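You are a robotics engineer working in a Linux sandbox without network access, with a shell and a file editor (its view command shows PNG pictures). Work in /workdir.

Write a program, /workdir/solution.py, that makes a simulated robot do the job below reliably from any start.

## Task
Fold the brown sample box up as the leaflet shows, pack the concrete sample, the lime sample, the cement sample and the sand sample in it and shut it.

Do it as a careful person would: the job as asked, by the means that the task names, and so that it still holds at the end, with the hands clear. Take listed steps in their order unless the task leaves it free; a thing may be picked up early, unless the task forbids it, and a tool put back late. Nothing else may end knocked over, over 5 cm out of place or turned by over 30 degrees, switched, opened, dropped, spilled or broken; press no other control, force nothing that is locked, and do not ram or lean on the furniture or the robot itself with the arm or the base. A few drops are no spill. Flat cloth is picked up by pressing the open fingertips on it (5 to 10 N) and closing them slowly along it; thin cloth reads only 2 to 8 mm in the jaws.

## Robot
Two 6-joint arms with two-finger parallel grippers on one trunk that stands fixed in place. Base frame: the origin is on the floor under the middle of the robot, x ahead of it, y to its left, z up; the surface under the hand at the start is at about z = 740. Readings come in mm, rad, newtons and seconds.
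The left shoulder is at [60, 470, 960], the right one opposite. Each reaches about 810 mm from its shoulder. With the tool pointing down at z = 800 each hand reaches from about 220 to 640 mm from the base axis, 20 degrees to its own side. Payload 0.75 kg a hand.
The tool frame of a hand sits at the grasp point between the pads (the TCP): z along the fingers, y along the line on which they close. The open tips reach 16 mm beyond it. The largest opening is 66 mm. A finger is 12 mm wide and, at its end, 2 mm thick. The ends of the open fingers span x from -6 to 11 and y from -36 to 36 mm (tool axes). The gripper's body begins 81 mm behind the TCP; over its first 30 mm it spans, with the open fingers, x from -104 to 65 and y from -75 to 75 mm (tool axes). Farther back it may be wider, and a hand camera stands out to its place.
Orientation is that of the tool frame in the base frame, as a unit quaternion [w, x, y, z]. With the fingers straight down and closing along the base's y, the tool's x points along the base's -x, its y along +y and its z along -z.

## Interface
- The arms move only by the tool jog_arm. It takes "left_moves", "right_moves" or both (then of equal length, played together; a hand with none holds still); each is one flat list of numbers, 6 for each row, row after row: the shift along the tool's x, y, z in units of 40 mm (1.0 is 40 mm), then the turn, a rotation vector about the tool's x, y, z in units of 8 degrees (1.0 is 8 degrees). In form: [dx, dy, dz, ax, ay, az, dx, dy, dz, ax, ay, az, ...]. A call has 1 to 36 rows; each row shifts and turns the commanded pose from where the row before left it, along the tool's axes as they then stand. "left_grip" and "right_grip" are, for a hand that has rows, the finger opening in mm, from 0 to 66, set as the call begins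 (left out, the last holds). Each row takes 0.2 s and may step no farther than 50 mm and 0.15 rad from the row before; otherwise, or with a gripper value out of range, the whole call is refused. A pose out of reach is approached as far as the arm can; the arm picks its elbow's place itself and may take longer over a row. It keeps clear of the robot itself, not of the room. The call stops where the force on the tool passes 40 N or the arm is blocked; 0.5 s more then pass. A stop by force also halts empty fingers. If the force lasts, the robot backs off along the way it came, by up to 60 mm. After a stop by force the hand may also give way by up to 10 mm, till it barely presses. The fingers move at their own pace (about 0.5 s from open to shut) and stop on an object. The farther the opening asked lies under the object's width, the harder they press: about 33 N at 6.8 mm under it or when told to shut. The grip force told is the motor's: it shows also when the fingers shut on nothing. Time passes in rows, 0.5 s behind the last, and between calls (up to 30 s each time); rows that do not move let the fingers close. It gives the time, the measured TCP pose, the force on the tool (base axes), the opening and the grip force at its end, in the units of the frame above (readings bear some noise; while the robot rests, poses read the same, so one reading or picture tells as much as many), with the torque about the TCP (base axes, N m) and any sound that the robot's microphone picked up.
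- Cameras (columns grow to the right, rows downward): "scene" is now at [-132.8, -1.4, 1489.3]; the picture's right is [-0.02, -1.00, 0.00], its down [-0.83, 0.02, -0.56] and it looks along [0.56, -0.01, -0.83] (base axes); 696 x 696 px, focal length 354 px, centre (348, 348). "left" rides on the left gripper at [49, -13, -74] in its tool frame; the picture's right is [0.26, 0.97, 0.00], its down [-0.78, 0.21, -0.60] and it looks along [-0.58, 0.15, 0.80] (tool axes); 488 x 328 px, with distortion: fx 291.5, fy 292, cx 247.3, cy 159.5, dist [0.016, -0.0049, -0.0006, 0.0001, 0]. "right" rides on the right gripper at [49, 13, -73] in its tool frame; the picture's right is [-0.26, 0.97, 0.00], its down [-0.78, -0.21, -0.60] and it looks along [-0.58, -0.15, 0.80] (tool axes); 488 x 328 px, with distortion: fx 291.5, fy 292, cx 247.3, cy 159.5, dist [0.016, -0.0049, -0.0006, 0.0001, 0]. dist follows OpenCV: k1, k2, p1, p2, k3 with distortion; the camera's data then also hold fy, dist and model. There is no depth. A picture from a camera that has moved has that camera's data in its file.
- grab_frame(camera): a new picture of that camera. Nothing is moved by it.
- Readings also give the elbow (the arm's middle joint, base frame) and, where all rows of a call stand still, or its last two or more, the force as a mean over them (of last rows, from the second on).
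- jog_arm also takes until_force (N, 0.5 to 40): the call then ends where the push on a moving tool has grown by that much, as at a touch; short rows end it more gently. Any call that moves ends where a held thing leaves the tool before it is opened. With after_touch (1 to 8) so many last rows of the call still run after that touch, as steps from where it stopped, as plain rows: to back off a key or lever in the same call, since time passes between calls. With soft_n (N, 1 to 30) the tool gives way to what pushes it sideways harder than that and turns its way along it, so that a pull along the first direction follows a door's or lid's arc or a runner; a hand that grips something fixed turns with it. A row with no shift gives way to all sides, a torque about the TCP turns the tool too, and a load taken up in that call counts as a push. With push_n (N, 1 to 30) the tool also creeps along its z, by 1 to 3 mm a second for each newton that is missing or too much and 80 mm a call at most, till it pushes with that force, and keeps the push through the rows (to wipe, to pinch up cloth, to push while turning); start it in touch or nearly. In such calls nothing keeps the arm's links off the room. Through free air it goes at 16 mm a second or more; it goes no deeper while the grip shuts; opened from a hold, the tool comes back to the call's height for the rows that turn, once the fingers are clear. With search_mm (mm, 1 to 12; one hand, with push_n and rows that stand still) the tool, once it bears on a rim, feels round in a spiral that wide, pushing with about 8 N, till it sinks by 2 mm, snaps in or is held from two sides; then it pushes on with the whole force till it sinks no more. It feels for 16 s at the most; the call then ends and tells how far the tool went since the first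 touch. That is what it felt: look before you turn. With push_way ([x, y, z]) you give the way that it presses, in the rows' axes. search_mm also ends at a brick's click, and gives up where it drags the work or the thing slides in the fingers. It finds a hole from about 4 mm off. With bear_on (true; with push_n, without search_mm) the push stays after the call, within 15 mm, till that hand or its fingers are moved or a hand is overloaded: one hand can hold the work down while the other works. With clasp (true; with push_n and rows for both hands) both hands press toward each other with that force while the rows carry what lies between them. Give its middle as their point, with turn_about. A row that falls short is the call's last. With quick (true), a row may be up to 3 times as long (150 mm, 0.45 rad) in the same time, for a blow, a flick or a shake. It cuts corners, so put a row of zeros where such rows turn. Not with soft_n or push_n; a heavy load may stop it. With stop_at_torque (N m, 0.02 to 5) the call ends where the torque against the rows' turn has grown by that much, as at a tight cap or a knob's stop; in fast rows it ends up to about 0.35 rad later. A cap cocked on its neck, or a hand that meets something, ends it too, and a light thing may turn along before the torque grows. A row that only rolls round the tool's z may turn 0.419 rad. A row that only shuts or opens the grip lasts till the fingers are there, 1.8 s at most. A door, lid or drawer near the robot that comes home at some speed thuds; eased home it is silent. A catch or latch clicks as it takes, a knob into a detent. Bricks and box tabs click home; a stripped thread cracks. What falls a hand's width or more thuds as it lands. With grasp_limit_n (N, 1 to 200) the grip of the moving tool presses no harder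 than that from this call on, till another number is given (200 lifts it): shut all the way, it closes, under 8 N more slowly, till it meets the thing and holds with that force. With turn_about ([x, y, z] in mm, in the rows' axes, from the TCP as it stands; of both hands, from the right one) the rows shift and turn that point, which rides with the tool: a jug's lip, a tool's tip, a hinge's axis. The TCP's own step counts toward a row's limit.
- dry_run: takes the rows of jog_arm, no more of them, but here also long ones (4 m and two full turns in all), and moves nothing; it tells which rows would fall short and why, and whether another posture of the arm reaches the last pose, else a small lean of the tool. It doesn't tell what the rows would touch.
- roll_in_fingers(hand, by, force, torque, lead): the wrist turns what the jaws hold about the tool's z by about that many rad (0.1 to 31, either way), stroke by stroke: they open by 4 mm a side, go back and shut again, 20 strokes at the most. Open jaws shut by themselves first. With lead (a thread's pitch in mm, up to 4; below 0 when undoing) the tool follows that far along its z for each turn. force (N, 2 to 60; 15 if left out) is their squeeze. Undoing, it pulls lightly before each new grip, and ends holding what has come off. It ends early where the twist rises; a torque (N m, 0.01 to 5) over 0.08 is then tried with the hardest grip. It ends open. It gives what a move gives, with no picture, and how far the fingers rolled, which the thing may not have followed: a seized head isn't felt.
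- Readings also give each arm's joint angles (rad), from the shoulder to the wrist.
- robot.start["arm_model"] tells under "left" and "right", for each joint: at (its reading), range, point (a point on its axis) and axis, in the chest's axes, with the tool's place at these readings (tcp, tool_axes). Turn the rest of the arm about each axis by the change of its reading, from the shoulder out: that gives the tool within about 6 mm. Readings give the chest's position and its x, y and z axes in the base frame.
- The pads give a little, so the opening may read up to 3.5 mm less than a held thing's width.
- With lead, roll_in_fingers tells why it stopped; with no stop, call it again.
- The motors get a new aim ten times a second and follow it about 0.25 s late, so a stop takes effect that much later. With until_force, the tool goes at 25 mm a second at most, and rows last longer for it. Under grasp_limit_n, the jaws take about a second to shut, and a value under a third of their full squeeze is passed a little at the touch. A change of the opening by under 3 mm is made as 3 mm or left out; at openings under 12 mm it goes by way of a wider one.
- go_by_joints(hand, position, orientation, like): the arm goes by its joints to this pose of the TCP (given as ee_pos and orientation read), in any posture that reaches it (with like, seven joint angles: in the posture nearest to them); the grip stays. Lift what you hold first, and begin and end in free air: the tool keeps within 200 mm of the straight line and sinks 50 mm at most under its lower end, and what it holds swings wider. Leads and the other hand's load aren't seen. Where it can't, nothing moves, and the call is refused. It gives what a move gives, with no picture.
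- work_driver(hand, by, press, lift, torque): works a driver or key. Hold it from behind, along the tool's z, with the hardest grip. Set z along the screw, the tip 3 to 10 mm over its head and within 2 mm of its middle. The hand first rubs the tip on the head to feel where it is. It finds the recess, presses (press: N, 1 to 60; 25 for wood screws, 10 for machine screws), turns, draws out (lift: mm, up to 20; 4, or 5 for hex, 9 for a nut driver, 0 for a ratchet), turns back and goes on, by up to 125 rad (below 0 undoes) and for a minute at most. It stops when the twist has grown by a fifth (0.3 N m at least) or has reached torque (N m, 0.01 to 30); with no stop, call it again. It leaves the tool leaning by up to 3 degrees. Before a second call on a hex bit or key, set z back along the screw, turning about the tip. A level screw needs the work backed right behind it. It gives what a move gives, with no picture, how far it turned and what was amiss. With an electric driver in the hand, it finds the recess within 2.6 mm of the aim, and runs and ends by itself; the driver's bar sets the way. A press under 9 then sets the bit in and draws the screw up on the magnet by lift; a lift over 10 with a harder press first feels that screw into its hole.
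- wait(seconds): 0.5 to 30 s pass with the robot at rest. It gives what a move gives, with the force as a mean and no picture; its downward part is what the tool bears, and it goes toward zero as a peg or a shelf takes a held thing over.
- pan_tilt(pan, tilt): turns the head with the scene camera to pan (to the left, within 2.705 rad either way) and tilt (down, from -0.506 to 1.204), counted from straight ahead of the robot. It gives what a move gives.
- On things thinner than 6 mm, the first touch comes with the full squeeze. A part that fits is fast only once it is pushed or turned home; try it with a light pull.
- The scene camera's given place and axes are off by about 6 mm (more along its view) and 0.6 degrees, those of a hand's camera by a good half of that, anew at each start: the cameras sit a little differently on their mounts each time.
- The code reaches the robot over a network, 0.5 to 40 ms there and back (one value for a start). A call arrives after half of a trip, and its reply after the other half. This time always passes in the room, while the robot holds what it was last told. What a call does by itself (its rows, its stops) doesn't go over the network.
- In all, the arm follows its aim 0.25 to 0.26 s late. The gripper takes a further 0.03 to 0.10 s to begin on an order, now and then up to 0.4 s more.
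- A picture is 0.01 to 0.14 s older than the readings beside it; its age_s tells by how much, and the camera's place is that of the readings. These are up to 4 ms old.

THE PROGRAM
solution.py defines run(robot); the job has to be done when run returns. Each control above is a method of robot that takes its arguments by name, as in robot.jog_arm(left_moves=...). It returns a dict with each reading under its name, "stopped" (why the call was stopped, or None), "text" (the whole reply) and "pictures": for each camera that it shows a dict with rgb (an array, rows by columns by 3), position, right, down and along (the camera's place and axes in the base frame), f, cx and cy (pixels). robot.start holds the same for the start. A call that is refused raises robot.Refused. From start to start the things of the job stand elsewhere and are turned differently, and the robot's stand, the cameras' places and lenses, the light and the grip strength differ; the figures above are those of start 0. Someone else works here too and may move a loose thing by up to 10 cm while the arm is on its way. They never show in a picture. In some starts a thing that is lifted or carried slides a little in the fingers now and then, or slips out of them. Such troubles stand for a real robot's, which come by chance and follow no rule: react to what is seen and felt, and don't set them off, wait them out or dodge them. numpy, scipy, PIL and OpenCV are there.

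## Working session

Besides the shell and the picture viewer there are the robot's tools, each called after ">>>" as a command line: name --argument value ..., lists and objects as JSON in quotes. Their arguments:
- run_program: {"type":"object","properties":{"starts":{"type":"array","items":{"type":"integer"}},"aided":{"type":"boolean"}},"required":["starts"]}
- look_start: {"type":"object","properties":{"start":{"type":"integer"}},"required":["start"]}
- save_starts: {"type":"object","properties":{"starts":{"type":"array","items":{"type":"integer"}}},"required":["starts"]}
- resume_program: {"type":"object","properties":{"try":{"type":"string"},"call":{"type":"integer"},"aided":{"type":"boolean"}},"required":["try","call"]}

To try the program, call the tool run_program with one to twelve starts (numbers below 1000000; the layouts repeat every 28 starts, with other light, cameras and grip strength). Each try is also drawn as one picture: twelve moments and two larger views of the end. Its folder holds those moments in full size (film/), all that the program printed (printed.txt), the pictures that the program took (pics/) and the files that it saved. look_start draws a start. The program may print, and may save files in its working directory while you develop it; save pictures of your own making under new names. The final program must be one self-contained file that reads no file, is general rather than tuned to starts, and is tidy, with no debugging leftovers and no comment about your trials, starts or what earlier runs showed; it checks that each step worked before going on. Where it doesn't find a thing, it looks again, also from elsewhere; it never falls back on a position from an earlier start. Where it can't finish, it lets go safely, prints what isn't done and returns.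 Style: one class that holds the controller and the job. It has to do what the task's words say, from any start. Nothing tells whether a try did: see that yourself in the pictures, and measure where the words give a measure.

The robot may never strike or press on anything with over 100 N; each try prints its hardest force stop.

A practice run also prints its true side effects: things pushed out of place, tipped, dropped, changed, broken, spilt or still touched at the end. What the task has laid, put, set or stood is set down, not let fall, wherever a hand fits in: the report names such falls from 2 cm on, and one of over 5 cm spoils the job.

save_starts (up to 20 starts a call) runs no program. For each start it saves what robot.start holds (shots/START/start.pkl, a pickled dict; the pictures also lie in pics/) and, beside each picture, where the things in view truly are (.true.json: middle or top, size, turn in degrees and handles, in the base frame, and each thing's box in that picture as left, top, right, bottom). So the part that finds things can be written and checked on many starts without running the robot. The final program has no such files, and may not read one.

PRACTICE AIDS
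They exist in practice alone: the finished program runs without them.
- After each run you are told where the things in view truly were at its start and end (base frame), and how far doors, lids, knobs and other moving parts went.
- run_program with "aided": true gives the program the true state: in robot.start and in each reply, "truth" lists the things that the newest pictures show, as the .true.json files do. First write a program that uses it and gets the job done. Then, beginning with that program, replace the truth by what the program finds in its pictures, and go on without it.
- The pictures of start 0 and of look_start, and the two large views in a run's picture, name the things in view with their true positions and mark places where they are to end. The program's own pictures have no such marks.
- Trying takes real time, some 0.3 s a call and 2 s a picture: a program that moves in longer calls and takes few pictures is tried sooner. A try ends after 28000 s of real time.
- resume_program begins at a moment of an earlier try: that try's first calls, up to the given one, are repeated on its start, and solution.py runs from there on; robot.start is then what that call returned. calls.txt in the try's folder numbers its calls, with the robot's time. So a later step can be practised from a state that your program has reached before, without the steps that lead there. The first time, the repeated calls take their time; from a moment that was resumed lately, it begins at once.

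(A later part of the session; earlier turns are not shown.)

```bash
cd /workdir && cat src/e_tools.py
```

```text
    # ---------------------------------------------------------------- working on the box

    def aim(self, point, axes, offset=TIP, force=ZERO):
        """An aim given in the box frame."""
        return self.at(*point), self.box_axes() @ axes, np.array(offset, float), self.box_axes() @ force

    def point_of(self, hand):
        """Where the tool's aimed point truly is."""
        tcp, axes = self.true_pose(hand)
        return tcp + axes @ self.aimed[hand][2]

    def own_side(self, hand):
        """The direction in the box frame that points to the hand's own side."""
        return -V if hand == self.front_hand else V

    def near_side(self):
        """The sign of u on the box's side that is nearer to the robot."""
        return -1 if abs(wrap(self.box[2])) < 90 else 1

    def least_lean(self, hand, aims_at, lean=0, reach=REACH):
        """The least lean, from this one on, at which the hand reaches all of aims_at(lean)."""
        while lean < 46 and max(self.stretch(hand, aim) for aim in aims_at(lean)) > reach:
            lean += 2
        return lean

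    def come_down(self, hand, aim, width):
        """Go to an aim in free air from above."""
        self.travel({hand: aim}, {hand: width})
        if not self.holding_down:
            self.confirm_box()
        self.move({hand: aim})
        self.settle(hand)

    def confirm_box(self, tolerance=4):
        """Make sure that the box still lies where it was last seen."""
        before = self.box.copy()
        if self.track([self.look('scene')]) < .6 or abs((self.box - before) * [1, 1, 2]).max() > tolerance:
            raise RuntimeError('the box has moved')

    def hold_down(self, hand, u, v, lean, force=18):
        """Keep the box in place with the shut fingertips of one hand."""
        def press(lean, z=CARD, force=0):
            return self.aim((u, v, z), leaning(towards, lean), (8, 0, 16), -UP * force)

        for inwards in np.arange(0, 1, .1):
            towards = unit(self.own_side(hand) + U * self.near_side() * inwards)
            if self.stretch(hand, press(44)) < REACH - 20:
                break
        lean = self.least_lean(hand, lambda lean: [press(lean)], lean, REACH - 20)
        self.bear_down(hand, press(lean, CARD, force))

    def bear_down(self, hand, aim, width=0):
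        """Set the fingertips down on an aim, and keep the box in place with its force."""
        self.park(*(set(HANDS) - {hand}))
        self.come_down(hand, (aim[0] + 17 * UP, *aim[1:3], ZERO), width)
        self.move({hand: [(aim[0] + UP, *aim[1:3], ZERO), aim]}, step=8)
        self.holding_down = hand, aim
        self.confirm_box(8)

    def finger(self, hand, v, z, width, tilt, push=0., lift=0.):
        """An aim on the box's middle line for a hand whose fingers close along v, with its top tilted to its
        own side. It is for the point between the tips that lies `width` / 2 towards that side."""
        outwards = self.own_side(hand)
        axes = leaning(U * self.near_side(), 0, outwards, tilt)
        return self.aim((0, v, z), axes, (2.5, width / 2 * np.sign(axes[:, 1] @ outwards), 16), UP * lift - outwards * push)

    def braced(self, force):
        """The holding hand's aim, with this force in the box frame besides its press."""
        hand, (point, axes, offset, press) = self.holding_down
        return {hand: (point, axes, offset, press + self.box_axes() @ force)}

    def lift_off(self, *hands):
        """Ease off sideways first, so that nothing is flung or dragged, then lift the hands."""
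        paths = {}
        for hand in hands:
            point, axes, offset, force = self.aimed[hand]
            rest = np.r_[self.point_of(hand)[:2], point[2]], axes, offset
            paths[hand] = [(*rest, force * UP), (*rest, ZERO), self.above((*rest, ZERO), point[2] - TABLE + 25)]
        self.move(paths, step=15)
        if self.holding_down and self.holding_down[0] in hands:
            self.holding_down = None

    def clear_view(self):
        """Let go of the box, park both hands and take a scene picture."""
        if self.holding_down:
            self.lift_off(self.holding_down[0])
        self.park(*HANDS)
        return self.look('scene')

    def inspect(self, hand, u, v, bearing=None, elevation=56, distance=250):
        """A picture of a place on the box from a hand's camera, by default from the hand's own side."""
        bearing = self.box[2] + (90 * self.own_side(hand)[1] if bearing is None else bearing)
        for lower in range(0, 31, 3):
            aim = self.viewing_aim(hand, self.at(u, v, 20), bearing, elevation - lower, distance + 5 * lower)
            if self.stretch(hand, aim) < REACH:
                break
        self.travel({hand: aim}, {hand: OPEN}, height=min(aim[0][2] - TABLE, 110))
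        self.wait(.5)
        return self.look(hand)

    def disagreement(self, views, options):
        """For each option (box pose, folds): the area in mm2 on which it is at odds with the views."""
        wrong = np.zeros(len(options))
        frames = [panel_frames(*option) for option in options]
        for view in views:
            points = np.vstack([on_panels(frame, RIM_PANEL[::4], RIM[::4, :3]) for frame in frames])
            size = np.array(view['card'].shape[::-1])
            low, high = (np.clip(bound(project(view, points), 0), 0, size - 1).astype(int) for bound in (np.min, np.max))
            stride = 1 if view['camera'] == 'scene' else 3
            pixels = np.mgrid[low[0]:high[0]:stride, low[1]:high[1]:stride].reshape(2, -1).T
            card = np.clip(view['card'][pixels[:, 1], pixels[:, 0]] * 1.3 - .15, 0, 1)
            pixels, card = pixels[np.isfinite(card)], card[np.isfinite(card)]
            area = (stride * np.linalg.norm(self.at(0, 0, 0) - view['eye']) / view['focal'][0]) ** 2
            wrong += [abs(shows_card(view, frame, pixels) - card).sum() * area for frame in frames]
        return wrong

    def measure(self, views, *names):
        """Find the angles of these folds, which may be far from what is expected of them."""
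        for name in names:
            angles = np.r_[self.folds.get(name, 0), np.arange(0, 121, 15)]
            wrong = self.disagreement(views, [(self.box, {**self.folds, name: angle}) for angle in angles])
            self.folds[name] = angles[np.argmin(wrong + 2 * abs(angles - angles[0]))]
        return self.track(views, names)

    def locate_box(self, view, least=.5):
        """Find the box anew, also if it has been pushed away."""
        if self.track([view], shift=6) > .8:
            return
        if not any(angle > 20 for angle in self.folds.values()):
            share = self.find_blank(view)
        else:
            for span, twist in ((80, 24), (40, 12), (20, 6), (10, 3)):
                poses = [self.box + np.multiply(step, [span, span, twist]) for step in np.array([*np.ndindex(3, 3, 3)]) - 1]
                self.box = poses[self.disagreement([view], [(pose, self.folds) for pose in poses]).argmin()]
            share = self.track([view], shift=10, radii=(20, 12, 6, 3))
        if share < least:
            raise RuntimeError('the box is not where it can be made out')

    def working_pose(self, edge):
        """Where the box should lie for work on a card's edge this far beyond its middle line: the least
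        and the greatest x, and y and yaw. A near edge lies well on the table, or well over its rim."""
        yaw = 0 if self.near_side() < 0 else 180
        y = 65 * SIDE[self.front_hand]
        needed = np.array([[u, y + v * cos_sin(yaw)[0], TABLE + z] for v in (-150, 0, 150, 280)
                           for u, z in ((150, 0), (208, 80))]) - (0 if edge > 0 else 30 * U)
        high = next((x for x in range(440, 300, -4) if self.leaflet_gap(needed + x * U).min() > 12), 300)
        low = max(394, self.table_edge + 90)
        if edge > 0:
            high = min(high, max(low + 12, 414))
        elif edge < 0 and self.table_edge - edge > 406:
            high = min(high, self.table_edge - edge - 12)
            low = min(low, high - 12)
        elif edge < 0:
            low = max(low, self.table_edge - edge + 14)
        if low + 12 > high:
            low = high - 12 if edge > 0 else low if edge < 0 else max(high - 12, 376)
        return low, max(high, low + 12), y, yaw

    def bring_box(self, edge=0):
        """Slide the box to where the next fold has room."""
        for _ in range(6):
            self.locate_box(self.clear_view())
            low, high, y, yaw = self.working_pose(edge)
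            if low - 2 <= self.box[0] <= high + 2 and abs(self.box[1] - y) < 18 and abs(wrap(self.box[2] - yaw)) < 4.5:
                if not self.clear_space(self.box):
                    return
                continue
            goal = np.array([low + 6, y, self.box[2] + wrap(yaw - self.box[2])])
            if not self.clear_space(goal):
                self.slide_box(goal)
        raise RuntimeError('the box does not stay where it is put')

    def slide_box(self, goal, press=6., friction=.5):
        """Slide the box to a pose with one hand on its floor and one on its lid."""
        start, end = self.box.copy(), goal
        spots = {self.front_hand: -10 * V, self.lid_hand: 190 * V}

        def touch(hand, pose, z=CARD, force=ZERO):
            def leaned(lean):
                return point, turn(np.cross(UP, SHOULDER[hand] - point), lean) @ upright, TIP, force

            axes = turn(UP, pose[2])
            point = np.array([*pose[:2], TABLE + z]) + axes @ spots[hand]
            upright = leaning(axes @ U * self.near_side(), 0)
            return leaned(self.least_lean(hand, lambda lean: [leaned(lean)], 10, REACH - 25))

        def both(pose, z=CARD + 1, force=0.):
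            return {hand: touch(hand, pose, z, -UP * force) for hand in HANDS}

        def drag(hand):
            pull = unit(touch(hand, end)[0] - touch(hand, start)[0] + 1e-6) * friction
            return [touch(hand, start + (end - start) * t, CARD + 1, (pull - UP) * press) for t in np.linspace(0, 1, 6)]

        self.travel(both(start), dict.fromkeys(HANDS, 0))
        self.confirm_box(8)
        self.move(both(start, 20))
        self.settle(*HANDS)
        self.move(both(start), step=8)
        self.move(both(start, force=press))
        for _ in range(5):
            self.move({hand: drag(hand) for hand in HANDS}, step=8)
            self.box = goal.copy()
            self.locate_box(self.look('scene'), .3)
            miss = goal - self.box
            miss[2] = wrap(miss[2])
            if (abs(miss) < (5, 10, 2.5)).all() or (abs(miss) > (40, 40, 18)).any():
                break
            start, end = end, end + .8 * miss
        self.lift_off(*HANDS)
```

```bash
cd /workdir && cat src/g_fold.py
```

```text
    # ---------------------------------------------------------------- folding

    @staticmethod
    def hinge_of(name):
        """The middle of a flat panel's hinge, and the way out from it."""
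        _, (u, v), way, _ = PANELS[name]
        return np.array([u, 183 if name[0] == 'wing' else v, 0.]), np.array([*way, 0.])

    def inspect_panel(self, hand, name):
        """A picture of a panel from a little inside, so that its edge stands against the table."""
        hinge, outwards = self.hinge_of(name)
        way = self.own_side(hand) - .4 * outwards * U
        return self.inspect(hand, *(hinge + 25 * self.own_side(hand))[:2], np.degrees(np.arctan2(way[1], way[0])))

    def panel_finger(self, hand, name):
        """Gives the maker of aims for an open finger outside a panel: so far out from the panel's
        hinge and so high, pulling inwards and lifting with these forces."""
        hinge, outwards = self.hinge_of(name)
        towards = np.cross(UP, outwards)
        towards *= np.sign(towards @ self.box_axes().T @ (SHOULDER[hand] - self.at(*hinge)))

        def finger(lean, tilt, out, z, pull=0., lift=0., more_tilt=0.):
            axes = leaning(towards, lean, outwards, tilt + more_tilt)
            offset = (2.5 + min(5.5, .55 * lean), OPEN / 2 * np.sign(axes[:, 1] @ outwards), 16)
            return self.aim(hinge + outwards * out + UP * z, axes, offset, UP * lift - outwards * pull)

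        for tilt in (12, 9, 6, 3):
            lean = self.least_lean(hand, lambda lean: [finger(lean, tilt, out, 0) for out in (54, -30)])
            if self.joints_for(hand, finger(lean, tilt, 62, 0)) is not None:
                break
        return partial(finger, lean, tilt)

    @staticmethod
    def crease_load(angle, lever):
        """The force that it takes to bend a crease to this angle."""
        return (1.2 * angle + 18) / lever

    def swing_edge(self, hand, name, width, last, push):
        """Press a finger against a panel's edge, and take that along by friction up to an angle."""
        finger, outwards = self.panel_finger(hand, name), self.hinge_of(name)[1]
        rest = np.clip(self.folds.get(name, 0), 0, last)
        overlap = min(width * cos_sin(rest)[1], 13)
        push *= np.interp(overlap, (2, 6, 11), (1, .5, .25))

        def on_edge(angle, share=1.):
            (c, s), load = cos_sin(angle), share * 1.25 * self.crease_load(angle, width)
            return finger(c * width - overlap / 5, s * width - overlap - 1, c * push + s * load, c * load - s * push)

        out, z = width * cos_sin(rest)[0] + 6, width * cos_sin(rest)[1] - overlap - 1
        self.come_down(hand, finger(out + (44 if name == 'front wall' else 0), z + 13), OPEN)
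        self.move({hand: [finger(out, z), finger(out, z, 0, -3 if overlap < 5 else 0)]}, step=6)
        self.move({hand: on_edge(rest, 0), **self.braced(outwards * max(push - 3.5, 2))}, step=2, force_step=2)
        self.move({hand: [on_edge(angle) for angle in np.arange(rest + 5, last + 1, 5)] or on_edge(last)}, step=3.5)
        return finger

    def raise_panel(self, hand, name, width, top, dwell, push=6.5):
        """Lift a panel by its edge until it stays high enough for a finger to get under it, then bend it
        over to `top` degrees for `dwell` seconds, so that it springs back to the angle wanted."""
        radius = width - 13

        def under(angle, share=1):
            (c, s), load = cos_sin(angle), share * self.crease_load(angle, radius)
            return finger(radius * c + 2 * s, radius * s - 2 * c + 1.5, load * s, load * c,
                          np.interp(angle, (60, 140), (0, 12)))

        for more in (0, 1, 2, 3, 4):
            if self.folds.get(name, 0) >= 14:
                break
            finger = self.swing_edge(hand, name, width, 50 if self.folds.get(name, 0) > 5 else 45, push + more)
            away = (width + 40, 20) if name == 'front wall' else (width + 8, width + 4)
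            self.move({hand: finger(*away), **self.braced(ZERO)}, step=6)
            self.folds[name] = 15
            self.measure([self.inspect_panel(hand, name)], name)
        if self.folds[name] < 10:
            raise RuntimeError('the finger slips off the edge of the card')
        finger = self.swing_edge(hand, name, width, 65, push)
        self.lead(hand, [under(angle) for angle in [*range(75, top - 5, 15), top, top]])
        if top > 160:
            self.move({hand: finger(-radius, 5, 2, -12, 12)}, step=4)
        self.wait(dwell)
        self.trim[hand] = np.zeros(6)
        self.move({hand: [under(angle, 0) for angle in np.arange(top - 15, 59, -15)]
                   + [finger(width * .7 + 8, radius), finger(width * .7 + 8, 90)], **self.braced(ZERO)}, step=12)

    def check_fold(self, hand, name, least):
        self.locate_box(scene := self.clear_view())
        self.measure([scene, self.inspect_panel(hand, name)], name)
        if self.folds[name] < least:
            raise RuntimeError('the card has sprung back too far')

    def fold_side(self, far):
        """Raise the near (-1) or the far (1) side."""
        s = -far * self.near_side()
        name, = self.folding = [('side', s)]
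        self.bring_box(far * 135.5)
        self.hold_down(self.lid_hand, -50 * s, 10, 38)
        self.raise_panel(self.front_hand, name, 44, 144, 30)
        self.folds[name] = 83
        self.check_fold(self.front_hand, name, 78)

    def fold_ear(self, hand, name):
        """Swing an ear of a side in with the open fingers, then pinch it against the side to crease it."""
        along, outwards, gap = self.own_side(hand), U * name[1], 22 if hand == self.front_hand else 15

        def finger(out, ahead, width, tilt=0, z=12, lean=None):
            axes = leaning(along, leaned if lean is None else lean, outwards, tilt)
            return self.aim(outwards * (91.5 + out) + along * (68.2 + ahead) + UP * z, axes,
                            (2.5, width / 2 * np.sign(axes[:, 1] @ outwards), 16))

        def swung(angle, radius, width, tilt=0):
            c, s = cos_sin(angle)
            return finger(2 * c - radius * s, radius * c + 7 * s, width, tilt)

        leaned = self.least_lean(hand, lambda lean: [finger(22, 44, OPEN, 8, lean=lean), finger(-25, -30, -OPEN, lean=lean),
                                                     finger(4, -30, 15, lean=lean)], 22)
        self.come_down(hand, finger(24, 44, OPEN, 8), OPEN)
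        self.move({hand: [swung(angle, 43, OPEN, 8) for angle in range(0, 81, 20)]}, step=8)
        self.move({hand: [finger(-42, 64, 46, 4), finger(-4, 64, -46)]}, {hand: 46}, step=20)
        self.move({hand: [swung(angle, 41, -46) for angle in (18, 35, 50)]}, step=8)
        self.move({hand: [swung(angle, 41, -OPEN) for angle in (65, 80, 100, 120, 135)]}, {hand: OPEN}, step=8)
        self.move({hand: finger(3 - gap, -27, -gap)}, {hand: gap}, step=12)
        self.wait(3)
        self.move({hand: finger(-30, -24, -56)}, {hand: 56}, step=12)
        self.move({hand: [finger(-38, 12, -56), finger(-38, 20, -56, z=90)]}, step=20)
        self.folds[name] = 90

    def fold_ears(self, hand):
        """Fold the two ears on this hand's end of the box."""
        kind = 'front ear' if hand == self.front_hand else 'back ear'
        ears, self.folding = [(kind, 1), (kind, -1)], []
        self.bring_box()
        if hand == self.front_hand:
            self.hold_down(self.lid_hand, 0, 100, 38, 12)
        else:
            self.hold_down(self.front_hand, 0, -50, 40, 12)
        for name in ears:
            if self.folds.get(name, 0) < 60:
                self.fold_ear(hand, name)
        self.locate_box(self.clear_view())
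        self.track([view := self.inspect(hand, 0, 130 * self.own_side(hand)[1])], [('side', 1), ('side', -1)])
        self.folds.update({name: self.ear_angle(view, name) for name in ears})
        if min(self.folds[name] for name in ears) < 60:
            raise RuntimeError('an ear has sprung back')

    def ear_angle(self, view, name):
        """An ear stands in front of other card, so it is told by the dark cut edge along its top."""
        dark = cv2.morphologyEx(view['rgb'][..., 1], cv2.MORPH_BLACKHAT, np.ones((7, 7)))
        dark = cv2.GaussianBlur(np.minimum(dark, .2), (0, 0), 1.5)
        top = (RIM_PANEL == list(PANELS).index(name)) & (abs(RIM[:, 0]) > 124)

        def darkness(angle):
            points = on_panels(panel_frames(self.box, {**self.folds, name: angle}), RIM_PANEL[top], RIM[top, :3])
            return np.nan_to_num(sample(dark, project(view, points))).mean()

        return max(range(0, 121, 4), key=darkness)

    def crease_wall_top(self, push=6.5):
        """Push the front panels up by their edge until the wall top's crease gives, and bend that over."""
        hand, edge = self.front_hand, -162.7
        overlap = np.clip(.7 * sum(self.folds.get(name, 0) for name in FRONT) - 4, 0, 7)

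        def finger(v, z, *forces):
            return self.finger(hand, v, max(z - overlap, -1), OPEN, 15, *forces)

        self.come_down(hand, finger(edge - 5, 12 + overlap), OPEN)
        self.move({hand: [finger(edge - 5, -1), finger(edge - 5, -1, 0, -4)]}, step=6)
        self.move({hand: finger(edge, -1, push, -1), **self.braced(-V * push / 2)}, step=2, force_step=2)
        path = []
        for bend in range(2, 15, 2):
            out, z = sum(length * cos_sin(bend * share) for length, share in ((43, 1), (6.7, 1.85), (41.4, 2.6)))
            c, s = cos_sin(1.8 * bend)
            path.append(finger(-70 - out, z - 1, push * c + .7 * s, .7 * c - push * s))
        self.move({hand: path}, step=2, force_step=9)
        self.move({hand: [finger(-142, 35, 4), finger(-130, 40, 2.5)], **self.braced(-V)}, step=3)
        self.lead(hand, [finger(v, z, 2.5) for v, z in ((-125, 42), (-117, 43), (-111, 43), (-110, 43))], 3)
        self.trim[hand] = np.zeros(6)
        self.move({hand: [finger(-120, 40), finger(-150, 32), finger(-150, 80)], **self.braced(ZERO)}, step=12)

    def roll_front(self):
        """Roll the inner wall over the ears with the inner finger while the outer one keeps the front
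        wall upright, then pinch the double wall."""
        hand, finger = self.front_hand, partial(self.finger, self.front_hand)
        self.come_down(hand, finger(-112, 65, -54, 50), 54)
        self.move({hand: [finger(v, z, -54, 50, push) for v, z, push in
                          ((-95, 65, 0), (-80, 66, 1), (-62, 66, 1.5), (-50, 66, 2.5))]}, step=5)
        for outer, inner in (((-74, 26), (-42, 65)), ((-74, 26), (-42, 65)), ((-73, 22), (-38, 54)),
                             ((-73, 18), (-37, 45)), ((-73, 15), (-37, 36)), ((-73, 12), (-39, 27)),
                             ((-73, 9), (-41, 16)), ((-73, 7), (-44, 7))):
            across = np.subtract(inner, outer)
            self.make_up(hand)
            self.move({hand: finger(*np.add(inner, outer) / 2, 0, np.degrees(np.arctan2(*across[::-1])), 2, -1)},
                      {hand: np.hypot(*across)}, step=4, rows=2)
        self.trim[hand] = np.zeros(6)
        for width in (25, 21, 17, 13, 9):
            self.move({hand: finger(width / 2 - 73, 11 - width / 6, 0, 0)}, {hand: width}, step=4, rows=2)
        for tilt in (0, 5, 0, 8, 0):
            self.move({hand: finger(-68.5, 10, 0, tilt)}, {hand: 0}, rows=4)
            if self.reading[hand + '_width'] < 10.5 and not tilt:
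                break
        self.move({hand: finger(-68.5, 10, 0, 0, 0, -12)}, rows=2)
        for limit in (15, 8):
            self.move({hand: self.aimed[hand]}, {hand: 0}, rows=4, grasp_limit_n=limit)
        self.move({hand: finger(-68.5, 10, 0, 0)}, {hand: 24}, rows=3, grasp_limit_n=200)
        self.move({hand: finger(-68.5, 80, 0, 0)}, step=15)

    def choose_shape(self, views, names, shapes):
        """Take up those angles of the named folds that agree best with the views."""
        shapes = [self.folds | dict(zip(names, angles)) for angles in shapes]
        self.folds = shapes[self.disagreement(views, [(self.box, shape) for shape in shapes]).argmin()]

    def see_front(self, views):
        """Find how far the front wall has got, starting from the shapes that it can take on its way."""
        self.choose_shape(views, FRONT, ((0, 0, 0), (0, 25, 0), (0, 48, 0), (0, 0, 45), (25, 0, 0), (25, 48, 0),
                                         (44, 0, 0), (44, 48, 0), (50, 48, 28), (50, 48, 55), (90, 90, 90)))
        self.track(views, [] if self.folds['inner wall'] == 90 else FRONT)

    def click_front(self):
        """Press the top of the double wall, then over each of its tabs, until both have clicked into the floor."""
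        hand = self.front_hand

        def press(u, z, force=0):
            return self.aim((u, -66, z), leaning(-V, 12), TIP, -UP * force)

        for u in (0, 40, -40):
            self.come_down(hand, press(u, 58), 40)
            self.move({hand: press(u, 47)}, step=5)
            for force in (5, 10, 15, 20):
                self.move({hand: press(u, 46, force)}, rows=2)
            self.move({hand: [press(u, 47), press(u, 90)]})
            if self.clicks >= 2:
                return

    def fold_front(self):
        """Raise the front wall, roll its top and the inner wall over the ears, and click the tabs home."""
        self.folding = FRONT
        self.bring_box()
        self.hold_down(self.lid_hand, 0, 55, 44)
        for more in (0, -1.5, 1.5):
            if self.folds.get('wall top', 0) < 33 and self.folds.get('front wall', 0) < 25:
                self.crease_wall_top(6.5 + more)
                self.see_front([self.look('scene')])
        if self.folds['wall top'] < 25:
            raise RuntimeError('the finger slips off the edge of the card')
        if self.folds['front wall'] < 35:
            self.raise_panel(self.front_hand, 'front wall', 45, 78, 1)
            self.see_front([self.look('scene')])
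            if self.folds['front wall'] < 25:
                raise RuntimeError('the front wall has not come up')
        if self.folds['inner wall'] != 90:
            self.roll_front()
            self.folds.update(dict.fromkeys(FRONT, 90))
        self.click_front()
        self.see_front([self.clear_view(), self.inspect(self.front_hand, 0, -100)])
        if self.folds['inner wall'] != 90 or self.clicks < 2:
            raise RuntimeError('the tabs of the inner wall are not home')

    def fold_wing(self, far):
        """Raise the lid's near (-1) or far (1) wing."""
        s = -far * self.near_side()
        name, = self.folding = [('wing', s)]
        self.bring_box(far * 123.5)
        self.hold_down(self.front_hand, -35 * s, 166, 44)
        self.raise_panel(self.lid_hand, name, 36.5, 168, 2, 8.5)
        self.folds[name] = 90
        self.check_fold(self.lid_hand, name, 88)

    def hold_floor(self):
        self.bear_down(self.front_hand, self.finger(self.front_hand, -10, CARD, 0, 20, 0, -15))

    def see_flap(self):
        """Find the flap's angle, and those of the creases that it hangs on."""
        views = [self.inspect(self.lid_hand, 0, 230), self.look('scene')]
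        self.choose_shape(views, self.folding, np.array([*np.ndindex(4, 3, 5)]) * (8, 8, 20))
        self.track(views, self.folding)

    def lift_lid(self, push):
        """Lift the whole lid by the flap's edge, so that it stays a little off the table."""
        def on_edge(angle, push, lift):
            c, s = cos_sin(angle)
            return self.finger(hand, 71.7 + c * (210.3 - angle / 12), s * 210 - 1, OPEN, 15, c * push + s * lift, c * lift - s * push)

        hand = self.lid_hand
        self.come_down(hand, self.finger(hand, 288, 12, OPEN, 15), OPEN)
        self.move({hand: [self.finger(hand, 288, -1, OPEN, 15, 0, lift) for lift in (0, -3)]}, step=6)
        self.move({hand: on_edge(0, push, -2), **self.braced(V * push / 2)}, step=2, force_step=2)
        self.move({hand: [on_edge(angle, push, 1) for angle in (1.5, 3, 5, 8, 12, 16, 20, 25, 30, 35)]}, step=7)
        self.move({hand: [on_edge(24, push, 0), on_edge(14, push / 2, 0), self.finger(hand, 295, 50, OPEN, 15)],
                   **self.braced(ZERO)}, step=12)

    def bend_flap(self):
        """Pinch the flap by its faces, and turn it over about its crease."""
        hand, (v, z) = self.lid_hand, self.lid_end()
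        slope = self.folds['back wall'] + self.folds['lid']
        first = min(90 - slope - self.folds['flap'], 52)

        def pinch(tilt, v=v, z=max(z, 22)):
            return self.backed(self.finger(hand, v, z, 0, tilt), 9)

        self.come_down(hand, self.backed(pinch(first), 50), OPEN)
        self.move({hand: pinch(first)}, step=10)
        self.move({hand: pinch(first)}, {hand: 0}, rows=5)
        self.move({hand: [pinch(tilt, 246, 14) for tilt in np.linspace(first - 10, -20, 6)]}, step=8)
        self.lead(hand, [pinch(-25, 246, 14)] * 2)
        self.wait(10)
        self.trim[hand] = np.zeros(6)
        self.move({hand: pinch(32 - slope)}, step=8)
        self.move({hand: [self.aimed[hand], self.backed(self.aimed[hand], 55)]}, {hand: 30}, step=12, rows=2)

    def fold_flap(self):
        """The flap is too stiff to be lifted by its edge alone: lift the lid, and take it from there."""
        self.folding = BACK + ['flap']
        self.bring_box()
        self.hold_floor()
        if 'flap' in self.folds:
            self.see_flap()
        for push in (4, 5, 6, 7):
            if self.lid_end()[1] < 12 and self.folds.get('flap', 0) < 15:
                self.lift_lid(push)
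                self.see_flap()
        if self.folds['flap'] < 45:
            self.bend_flap()
            self.see_flap()
        if self.folds['flap'] < 45:
            raise RuntimeError('the flap has not come up')
```

```bash
cd /workdir && cat src/h_shut.py src/x_run.py dev.py job.py mk.py ed.py tr.sh st.sh v.sh
```

```text
    # ---------------------------------------------------------------- the lid

    def behind_lid(self, wall, lid, along, width, tilt, force):
        """An aim for a fingertip of the lid hand on the back of the lid, `along` from its hinge,
        with the back wall and the lid at these angles over the table."""
        way, normal = cos_sin(lid), cos_sin(lid + 90)
        v, z = np.array([71.7, CARD / 2]) + 43.1 * cos_sin(wall) + along * way - normal * CARD / 2
        return self.finger(self.lid_hand, v, z, width, tilt, -force * normal[0], force * normal[1])

    def lid_end(self):
        """The place (v, z) of the crease between the lid and its flap."""
        wall = self.folds.get('back wall', 0)
        return np.array([71.7, 0]) + 43.1 * cos_sin(wall) + 133 * cos_sin(wall + self.folds.get('lid', 0))

    def see_lid(self, views):
        """Find the angles of the back wall and the lid, which may be far from what is expected of them."""
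        sprung = [(wall, lid) for wall in range(0, 57, 14) for lid in range(0, 57, 14)]
        self.choose_shape(views, BACK, sprung + [(70, 30), (70, 70), (75, 90), (88, 78), (88, 92)])
        self.track(views, BACK)

    def raise_back_wall(self):
        """Get a finger under the lid and push it up, until the back wall stands against the ears."""
        hand = self.lid_hand

        def under(angle, share):
            bend = self.folds.get('lid', 0)
            lid = angle + bend + share * (.64 * max(bend, 0) + 10)
            return self.behind_lid(angle, lid, 112, OPEN, np.interp(angle, (30, 90), (45, 30)), 1.2 * share)

        self.folding = BACK
        self.bring_box()
        self.hold_floor()
        v, z = self.lid_end()
        self.come_down(hand, self.finger(hand, v + 32, max(z - 20, 12), OPEN, 45), OPEN)
        self.move({hand: [self.finger(hand, v + ahead, max(z - 25, 3), OPEN, 45) for ahead in (10, -18)]}, step=8)
        rest = self.folds.get('back wall', 0)
        self.move({hand: [under(angle, min((angle - rest) / 15, 1)) for angle in np.linspace(rest + 5, 70, 7)]}, step=8)
        self.lead(hand, [under(angle, 1) for angle in (78, 86, 91, 91)])
        self.wait(5)
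        self.trim[hand] = np.zeros(6)
        self.move({hand: [under(angle, 0) for angle in (80, 65, 50, 35)] + [self.backed(under(35, 0), 90)]}, step=15)
        self.folds['back wall'] = 42
        self.see_lid([self.clear_view()])
        if self.folds['back wall'] < 30:
            raise RuntimeError('the back wall has not come up')

    def cupped(self, tilt, push):
        """The lid hand's aim with its outer fingertip behind the back wall; the less it is tilted,
        the lower its inner fingertip holds the lid."""
        return self.finger(self.lid_hand, 72, 38, OPEN, tilt, push, -3)

    def lay_lid_over(self):
        """Push the lid up and over with the inner finger until the outer one backs the wall."""
        hand, wall, bend = self.lid_hand, self.folds['back wall'], max(self.folds.get('lid', 0), 0)
        self.come_down(hand, self.finger(hand, self.lid_end()[0] + 85, 90, -70, 45), OPEN)
        way = [self.behind_lid(angle, angle * 1.1 + bend, 105, -70, 45, 1)
               for angle in np.linspace(wall - 10, 90, 6) if angle + bend < 100]
        way += [self.behind_lid(91, lid, along, -70, 45, 3) for lid, along in ((108, 100), (112, 58), (125, 58), (138, 58))
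                if lid > 90 + bend]
        self.move({hand: way}, step=10)
        self.lead(hand, [self.cupped(tilt, 2) for tilt in (42, 34, 28, 24, 24)])
        self.folds.update({'back wall': 90, 'lid': 70})
        self.track([self.look('scene')], ['lid'])

    def tuck_flap(self):
        """Bend the flap in past the front wall, and lower it into the box."""
        front, back, finger = self.front_hand, self.lid_hand, partial(self.finger, self.front_hand)

        def tuck(v, z, push=0, lift=0):
            return finger(v, z, -38, 62, push, lift)

        self.move({front: [finger(-68, 46, -36, 56), tuck(-75, 54), tuck(-100, 60), tuck(-95, 82), tuck(-74, 74)]}, step=12)
        self.settle(front)
        self.move({front: [tuck(-69, 69, 2), tuck(-63, 66, 5), tuck(-58, 66, 6)],
                   back: [self.cupped(23, push) for push in (3, 6, 7)]}, step=3, force_step=1.5)
        self.move({front: [tuck(-58, z, 6, -3) for z in (61, 56, 52)],
                   back: [self.cupped(tilt, 7) for tilt in (19, 15, 12)]}, step=3)
        self.move({front: tuck(-66, 52), back: self.cupped(12, 1)}, step=3, force_step=2)
        self.move({front: [tuck(-90, 54), finger(-90, 85, -38, 50)]}, step=12)
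        self.folds.update({'lid': 82, 'flap': 88})

    def press_lid(self):
        """Press the lid's end flush with the walls, give the creases time to set, and let go."""
        front, back = self.front_hand, self.lid_hand
        self.come_down(front, self.finger(front, -48, 85, 0, 45), 0)
        self.lead(front, [self.finger(front, -48, z, 0, 45, 0, -3) for z in (58, 50, 47.5, 47.5)])
        self.wait(20)
        if self.holding_down:
            self.move({back: [self.finger(back, 82, 42, OPEN, 14), self.finger(back, 100, 100, OPEN, 14)]}, step=10)
        self.lift_off(front)
        self.folds.update({'back wall': 88, 'lid': 92})

    def shut(self):
        """Shut the lid, and see that it stays so."""
        if self.folds['back wall'] < 30:
            self.raise_back_wall()
        self.locate_box(self.clear_view())
        if self.folds['back wall'] + self.folds['lid'] < 160:
            self.bear_down(self.front_hand, self.finger(self.front_hand, -68, 46, -36, 56, 0, -10), 36)
            self.lay_lid_over()
            self.tuck_flap()
        self.press_lid()
        self.wait(10)
        self.see_lid([self.clear_view(), self.inspect(self.lid_hand, 0, 20, elevation=35)])
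        self.park(*HANDS)
        if self.folds['back wall'] < 80 or self.folds['back wall'] + self.folds['lid'] < 174:
            raise RuntimeError('the lid has not stayed shut')

    # ---------------------------------------------------------------- the job

    def let_go(self):
        """After a mishap: set down what is held, open the fingers, draw the hands back and park them."""
        if self.in_hand and self.reading[self.in_hand + '_width'] > 25:
            point, axes, offset, _ = self.aimed[self.in_hand]
            with suppress(RuntimeError):
                self.move({self.in_hand: (np.r_[point[:2], TABLE + 20], axes, offset, ZERO)}, step=5, until_force=20)
        self.holding_down = self.in_hand = None
        for hand in HANDS:
            tcp, axes = self.true_pose(hand)
            here = self.aimed[hand] = tcp + axes @ TIP, axes, TIP, ZERO
            self.trim[hand] = np.zeros(6)
            if here[0][2] < TABLE + 100 or self.card_gap(self.hand_cloud(hand, here)) < 15:
                width = self.reading[hand + '_width']
                self.move({hand: self.backed(here, 5)}, {hand: min(width + 10, OPEN) if width > 3 else 0}, rows=3, grasp_limit_n=200)
                self.move({hand: [self.backed(here, 45), self.above(self.backed(here, 45), 130)]}, step=15)
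        self.park(*HANDS)

    def see_folding(self, scene):
        """Find how far the folds that are being made have got."""
        if self.folding == FRONT:
            self.see_front([scene])
        elif self.folding == BACK:
            self.see_lid([scene])
        else:
            self.measure([scene], *self.folding)

    def take_stock(self):
        """After a mishap: find the box again, whose shape may have changed too."""
        scene, box, folds, found = self.look('scene'), self.box, self.folds, []
        for angles in [(), ()] + [(40, 10), (70, 30), (80, 70), (88, 92)] * (self.folding == BACK):
            if angles:
                self.box, self.folds = box, folds | dict(zip(BACK, angles))
            self.locate_box(scene, 0)
            self.see_folding(scene)
            found.append((self.track([scene]), self.box, dict(self.folds)))
            if found[-1][0] > .85:
                break
        _, self.box, self.folds = max(found, key=lambda item: item[0])

    def attempt(self, step, tries=6):
        """Do a step; if it goes wrong, let go, look and do it again. Gives the last trouble if it never works."""
        troubles, trouble = (RuntimeError, ValueError, self.robot.Refused), None
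        for _ in range(tries):
            try:
                if trouble:
                    self.let_go()
                if trouble and self.leaflet:
                    self.take_stock()
                step()
                return None
            except troubles as error:
                trouble = error
        with suppress(*troubles):
            self.let_go()
        return trouble

    def steps(self):
        """The job, in the leaflet's order."""
        return [('finding the flat box', self.calibrate),
                ('raising the near side', partial(self.fold_side, -1)),
                ('raising the far side', partial(self.fold_side, 1)),
                ('folding the front ears in', lambda: self.fold_ears(self.front_hand)),
                ('folding the back ears in', lambda: self.fold_ears(self.lid_hand)),
                ('rolling the front wall over the ears', self.fold_front),
                ('raising the near wing', partial(self.fold_wing, -1)),
                ('raising the far wing', partial(self.fold_wing, 1)),
                ('raising the flap', self.fold_flap),
                ('raising the back wall', self.raise_back_wall),
                ('packing the samples', self.pack),
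                ('shutting the lid', self.shut)]

    def do_job(self):
        steps = self.steps()
        for i, (_, step) in enumerate(steps):
            if trouble := self.attempt(step):
                print(f'Stopped, as {trouble}. Not done: {", ".join(name for name, _ in steps[i:])}.')
                return
        print('The box is folded, packed and shut.')


def run(robot):
    BoxPacker(robot).do_job()


# ======================================================== dev harness
import pickle, traceback, time
np.set_printoptions(precision=1, suppress=True, linewidth=220)
LOG = []
def log(*a):
    LOG.append(' '.join(str(x) for x in a)); open('log.txt', 'w').write('\n'.join(LOG) + '\n')
def short(n): return n.replace('brown sample box', '').strip()
ABBR = {'left side': 'S-', 'right side': 'S+', 'left back ear': 'BE-', 'right back ear': 'BE+', 'left front ear': 'FE-', 'right front ear': 'FE+',
        'front wall': 'fw', 'wall top': 'wt', 'inner wall': 'iw', 'back wall': 'bw', 'lid': 'lid', 'left lid wing': 'W-', 'right lid wing': 'W+', 'lid flap': 'fl'}
class Dev(BoxPacker):
    split = (); tries = 3; folding = []
    def __init__(s, robot):
        s.calls = 0; s.stage = 0; s.T = {}; s.seen = {}; s.shown = {}; s.quiet = False; s.tag = ''
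        class Cnt:
            def __getattr__(_, k):
                f = getattr(robot, k)
                if not callable(f) or isinstance(f, type): return f
                def g(**kw): s.calls += 1; return f(**kw)
                return g
        if 'STATE' in globals():
            s.robot = Cnt(); s.reading = {}; s.in_step = True; s.__dict__.update(pickle.loads(STATE)); s.pics = []
            if 'clock' not in s.reading: s.reading = {'text': '', 'stopped': None}; s.wait(.5)
        else: super().__init__(Cnt()); s.note(robot.start)
        s.states = {}; s.pics = []
    def note(s, r):
        super().note(r); s.seen = {short(t['name']): t for t in r.get('truth', [])}; s.T.update(s.seen)
    def state(s):
        o = ''
        if '' in s.T:
            t = s.T['']; b = (*t['centre'][:2], t['yaw'], t['tilt'])
            if s.shown.get('b') is None or np.abs(np.array(b) - s.shown['b']).max() > .6: o += f"box({b[0]:.0f},{b[1]:.0f},{b[2]:.1f},t{b[3]:.0f}) "; s.shown['b'] = np.array(b)
        for n, t in s.seen.items():
            if 'now' in t and abs(t['now'] - s.shown.get(n, 0)) > .9: o += f"{ABBR[n]}={t['now']:.0f} "; s.shown[n] = t['now']
        return o + ' '.join(l for l in s.reading['text'].split('\n') if 'heard' in l) + (s.reading['stopped'] or '')
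    def show(s, hands):
        o = f"[{s.reading['clock']:.0f}] {s.tag} "; B = s.box_axes(); I = lambda v: '(' + ','.join(f'{x:.0f}' for x in np.round(v) + 0) + ')'
        for h in hands:
            p, R = s.true_pose(h); a = s.aimed[h]; at = p + R @ a[2]
            o += f"{h[0]}{I(B.T @ (at - s.at(0, 0, 0)))}e{I(B.T @ (at - a[0]))}"
            if s.reading[h + '_width'] < 64: o += f"w{s.reading[h + '_width']:.0f}"
            if a[3].any(): o += f"F{I(B.T @ s.reading[h + '_contact_force'])}"
            o += ' '
        log(o + s.state()); s.tag = ''
    def move(s, paths, *a, **k):
        import sys
        s.tag = s.tag or f'{sys._getframe(1).f_code.co_name}'
        n = max(len(p) if isinstance(p, list) else 1 for p in paths.values())
        if s.tag in s.split and n > 1:
            t = s.tag
            for i in range(n): s.tag = t; s.move({h: p[min(i, len(p) - 1)] if isinstance(p, list) else p for h, p in paths.items()}, *a, **k)
            return
        try: super().move(paths, *a, **k)
        finally:
            if not s.quiet and (s.tag not in ('travel', 'settle', 'come_down') or s.reading['stopped']): s.show(paths)
            elif not s.quiet and (t := s.state()): log(s.tag, t)
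            s.tag = ''
    def wait(s, t):
        super().wait(t)
        if not s.quiet and t > 1: log(f'wait{t}', s.state())
    def view_of(s, c, p):
        v = super().view_of(c, p); s.pics.append((c, p, {k: x for k, x in s.reading.items() if k not in ('pictures', 'text')}, s.calls, s.box.copy(), dict(s.folds), dict(s.T))); return v
    def track(s, views, free=(), **k):
        r = super().track(views, free, **k)
        if not s.quiet: log('track', [v['camera'] for v in views], f'{r:.2f}', s.box, ' '.join(f'{n}={s.folds[n]:.0f}' for n in free), s.state())
        return r
    def go(s, steps):
        try:
            for i, f in enumerate(steps + [None]):
                if i < s.stage: continue
                s.stage = i
                s.states[i] = (s.calls, pickle.dumps({**{k: v for k, v in s.__dict__.items() if k not in ('robot', 'reading', 'states', 'pics', 'split')}, 'reading': {k: v for k, v in s.reading.items() if k not in ('pictures', 'truth', 'arm_model')}}))
                log(f'=== stage {i} after call {s.calls}')
                def g():
                    try: s.quiet = i == 0; f()
                    except Exception as e: s.quiet = False; log('TROUBLE', ' < '.join(x.name for x in traceback.extract_tb(e.__traceback__)[:0:-1] if x.name not in ('move', 'jog'))[:90], repr(e)[:200]); raise
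                    s.quiet = False
                    if i == 0: log('shares', min(s.shares), s.box, s.state(), s.table_edge, s.leaflet)
                if f and (t := s.attempt(g, s.tries)): log('GAVE UP', t); return
        except Exception: log(traceback.format_exc(limit=-3)[-500:])
        finally: pickle.dump(s.states, open('states.pkl', 'wb')); pickle.dump(s.pics, open('pics.pkl', 'wb'))
def run(robot):
    s=Dev(robot); s.split=()
    s.go([f for _,f in s.steps()])
import sys,pickle,glob
src=''.join(open(f).read() for f in sorted(glob.glob('src/[a-y]_*.py')))+open('dev.py').read()
if len(sys.argv)>2:
    S=pickle.load(open(f'runs/{sys.argv[1]}/states.pkl','rb')); c,b=S[int(sys.argv[2])]
    if len(sys.argv)>3: d=pickle.loads(b); d['stage']=int(sys.argv[3]); b=pickle.dumps(d)
    src+=f'STATE={b!r}\n'; print('resume at call',c)
open('solution.py','w').write(src+open('job.py').read()); compile(open('solution.py').read(),'s','exec')
def edit(p,*pairs):
    p='/workdir/'+p; s=open(p).read()
    for a,b in pairs:
        if a not in s: print('MISSING',p,a[:80]); continue
        s=s.replace(a,b)
    open(p,'w').write(s)
def between(p,a,b,new):
    p='/workdir/'+p; s=open(p).read(); i=s.index(a); j=s.index(b,i) if b else len(s)
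    open(p,'w').write(s[:i]+new+s[j:])
#!/bin/bash
# tr.sh RUN: troubles per start
cd /workdir; for d in runs/$1_start*; do echo "## $d: $(grep '=== stage' $d/log.txt | tail -1)"; awk '/=== stage/{s=$3} /TROUBLE/{print s": "$0}' $d/log.txt | sed "s/TROUBLE //; s/RuntimeError//; s/ (the readings.*//; s/; the commanded.*//; s/ < /</g" | cut -c1-170; done
#!/bin/bash
# st.sh RUN START STAGE: that stage's log
cd /workdir; sed 's/  */ /g' runs/$1_start$2/log.txt | awk -v k=$3 '/=== stage/{p=($3==k)} p' | sed 's/; the commanded.*//; s/ (the readings.*//' | cut -c1-${W:-150}
#!/bin/bash
# v.sh RUN_start [exclude-regex]: compact log
cd /workdir; sed 's/  */ /g' runs/$1/log.txt | grep -v "^track \['scene'\] [01]\.[0-9]* \[[^]]*\] *$" | grep -v "${2:-carry\|slide_box\|lift_off\|let_go}" | sed 's/; the commanded.*//; s/ (the readings.*//' | cut -c1-${W:-140}
```

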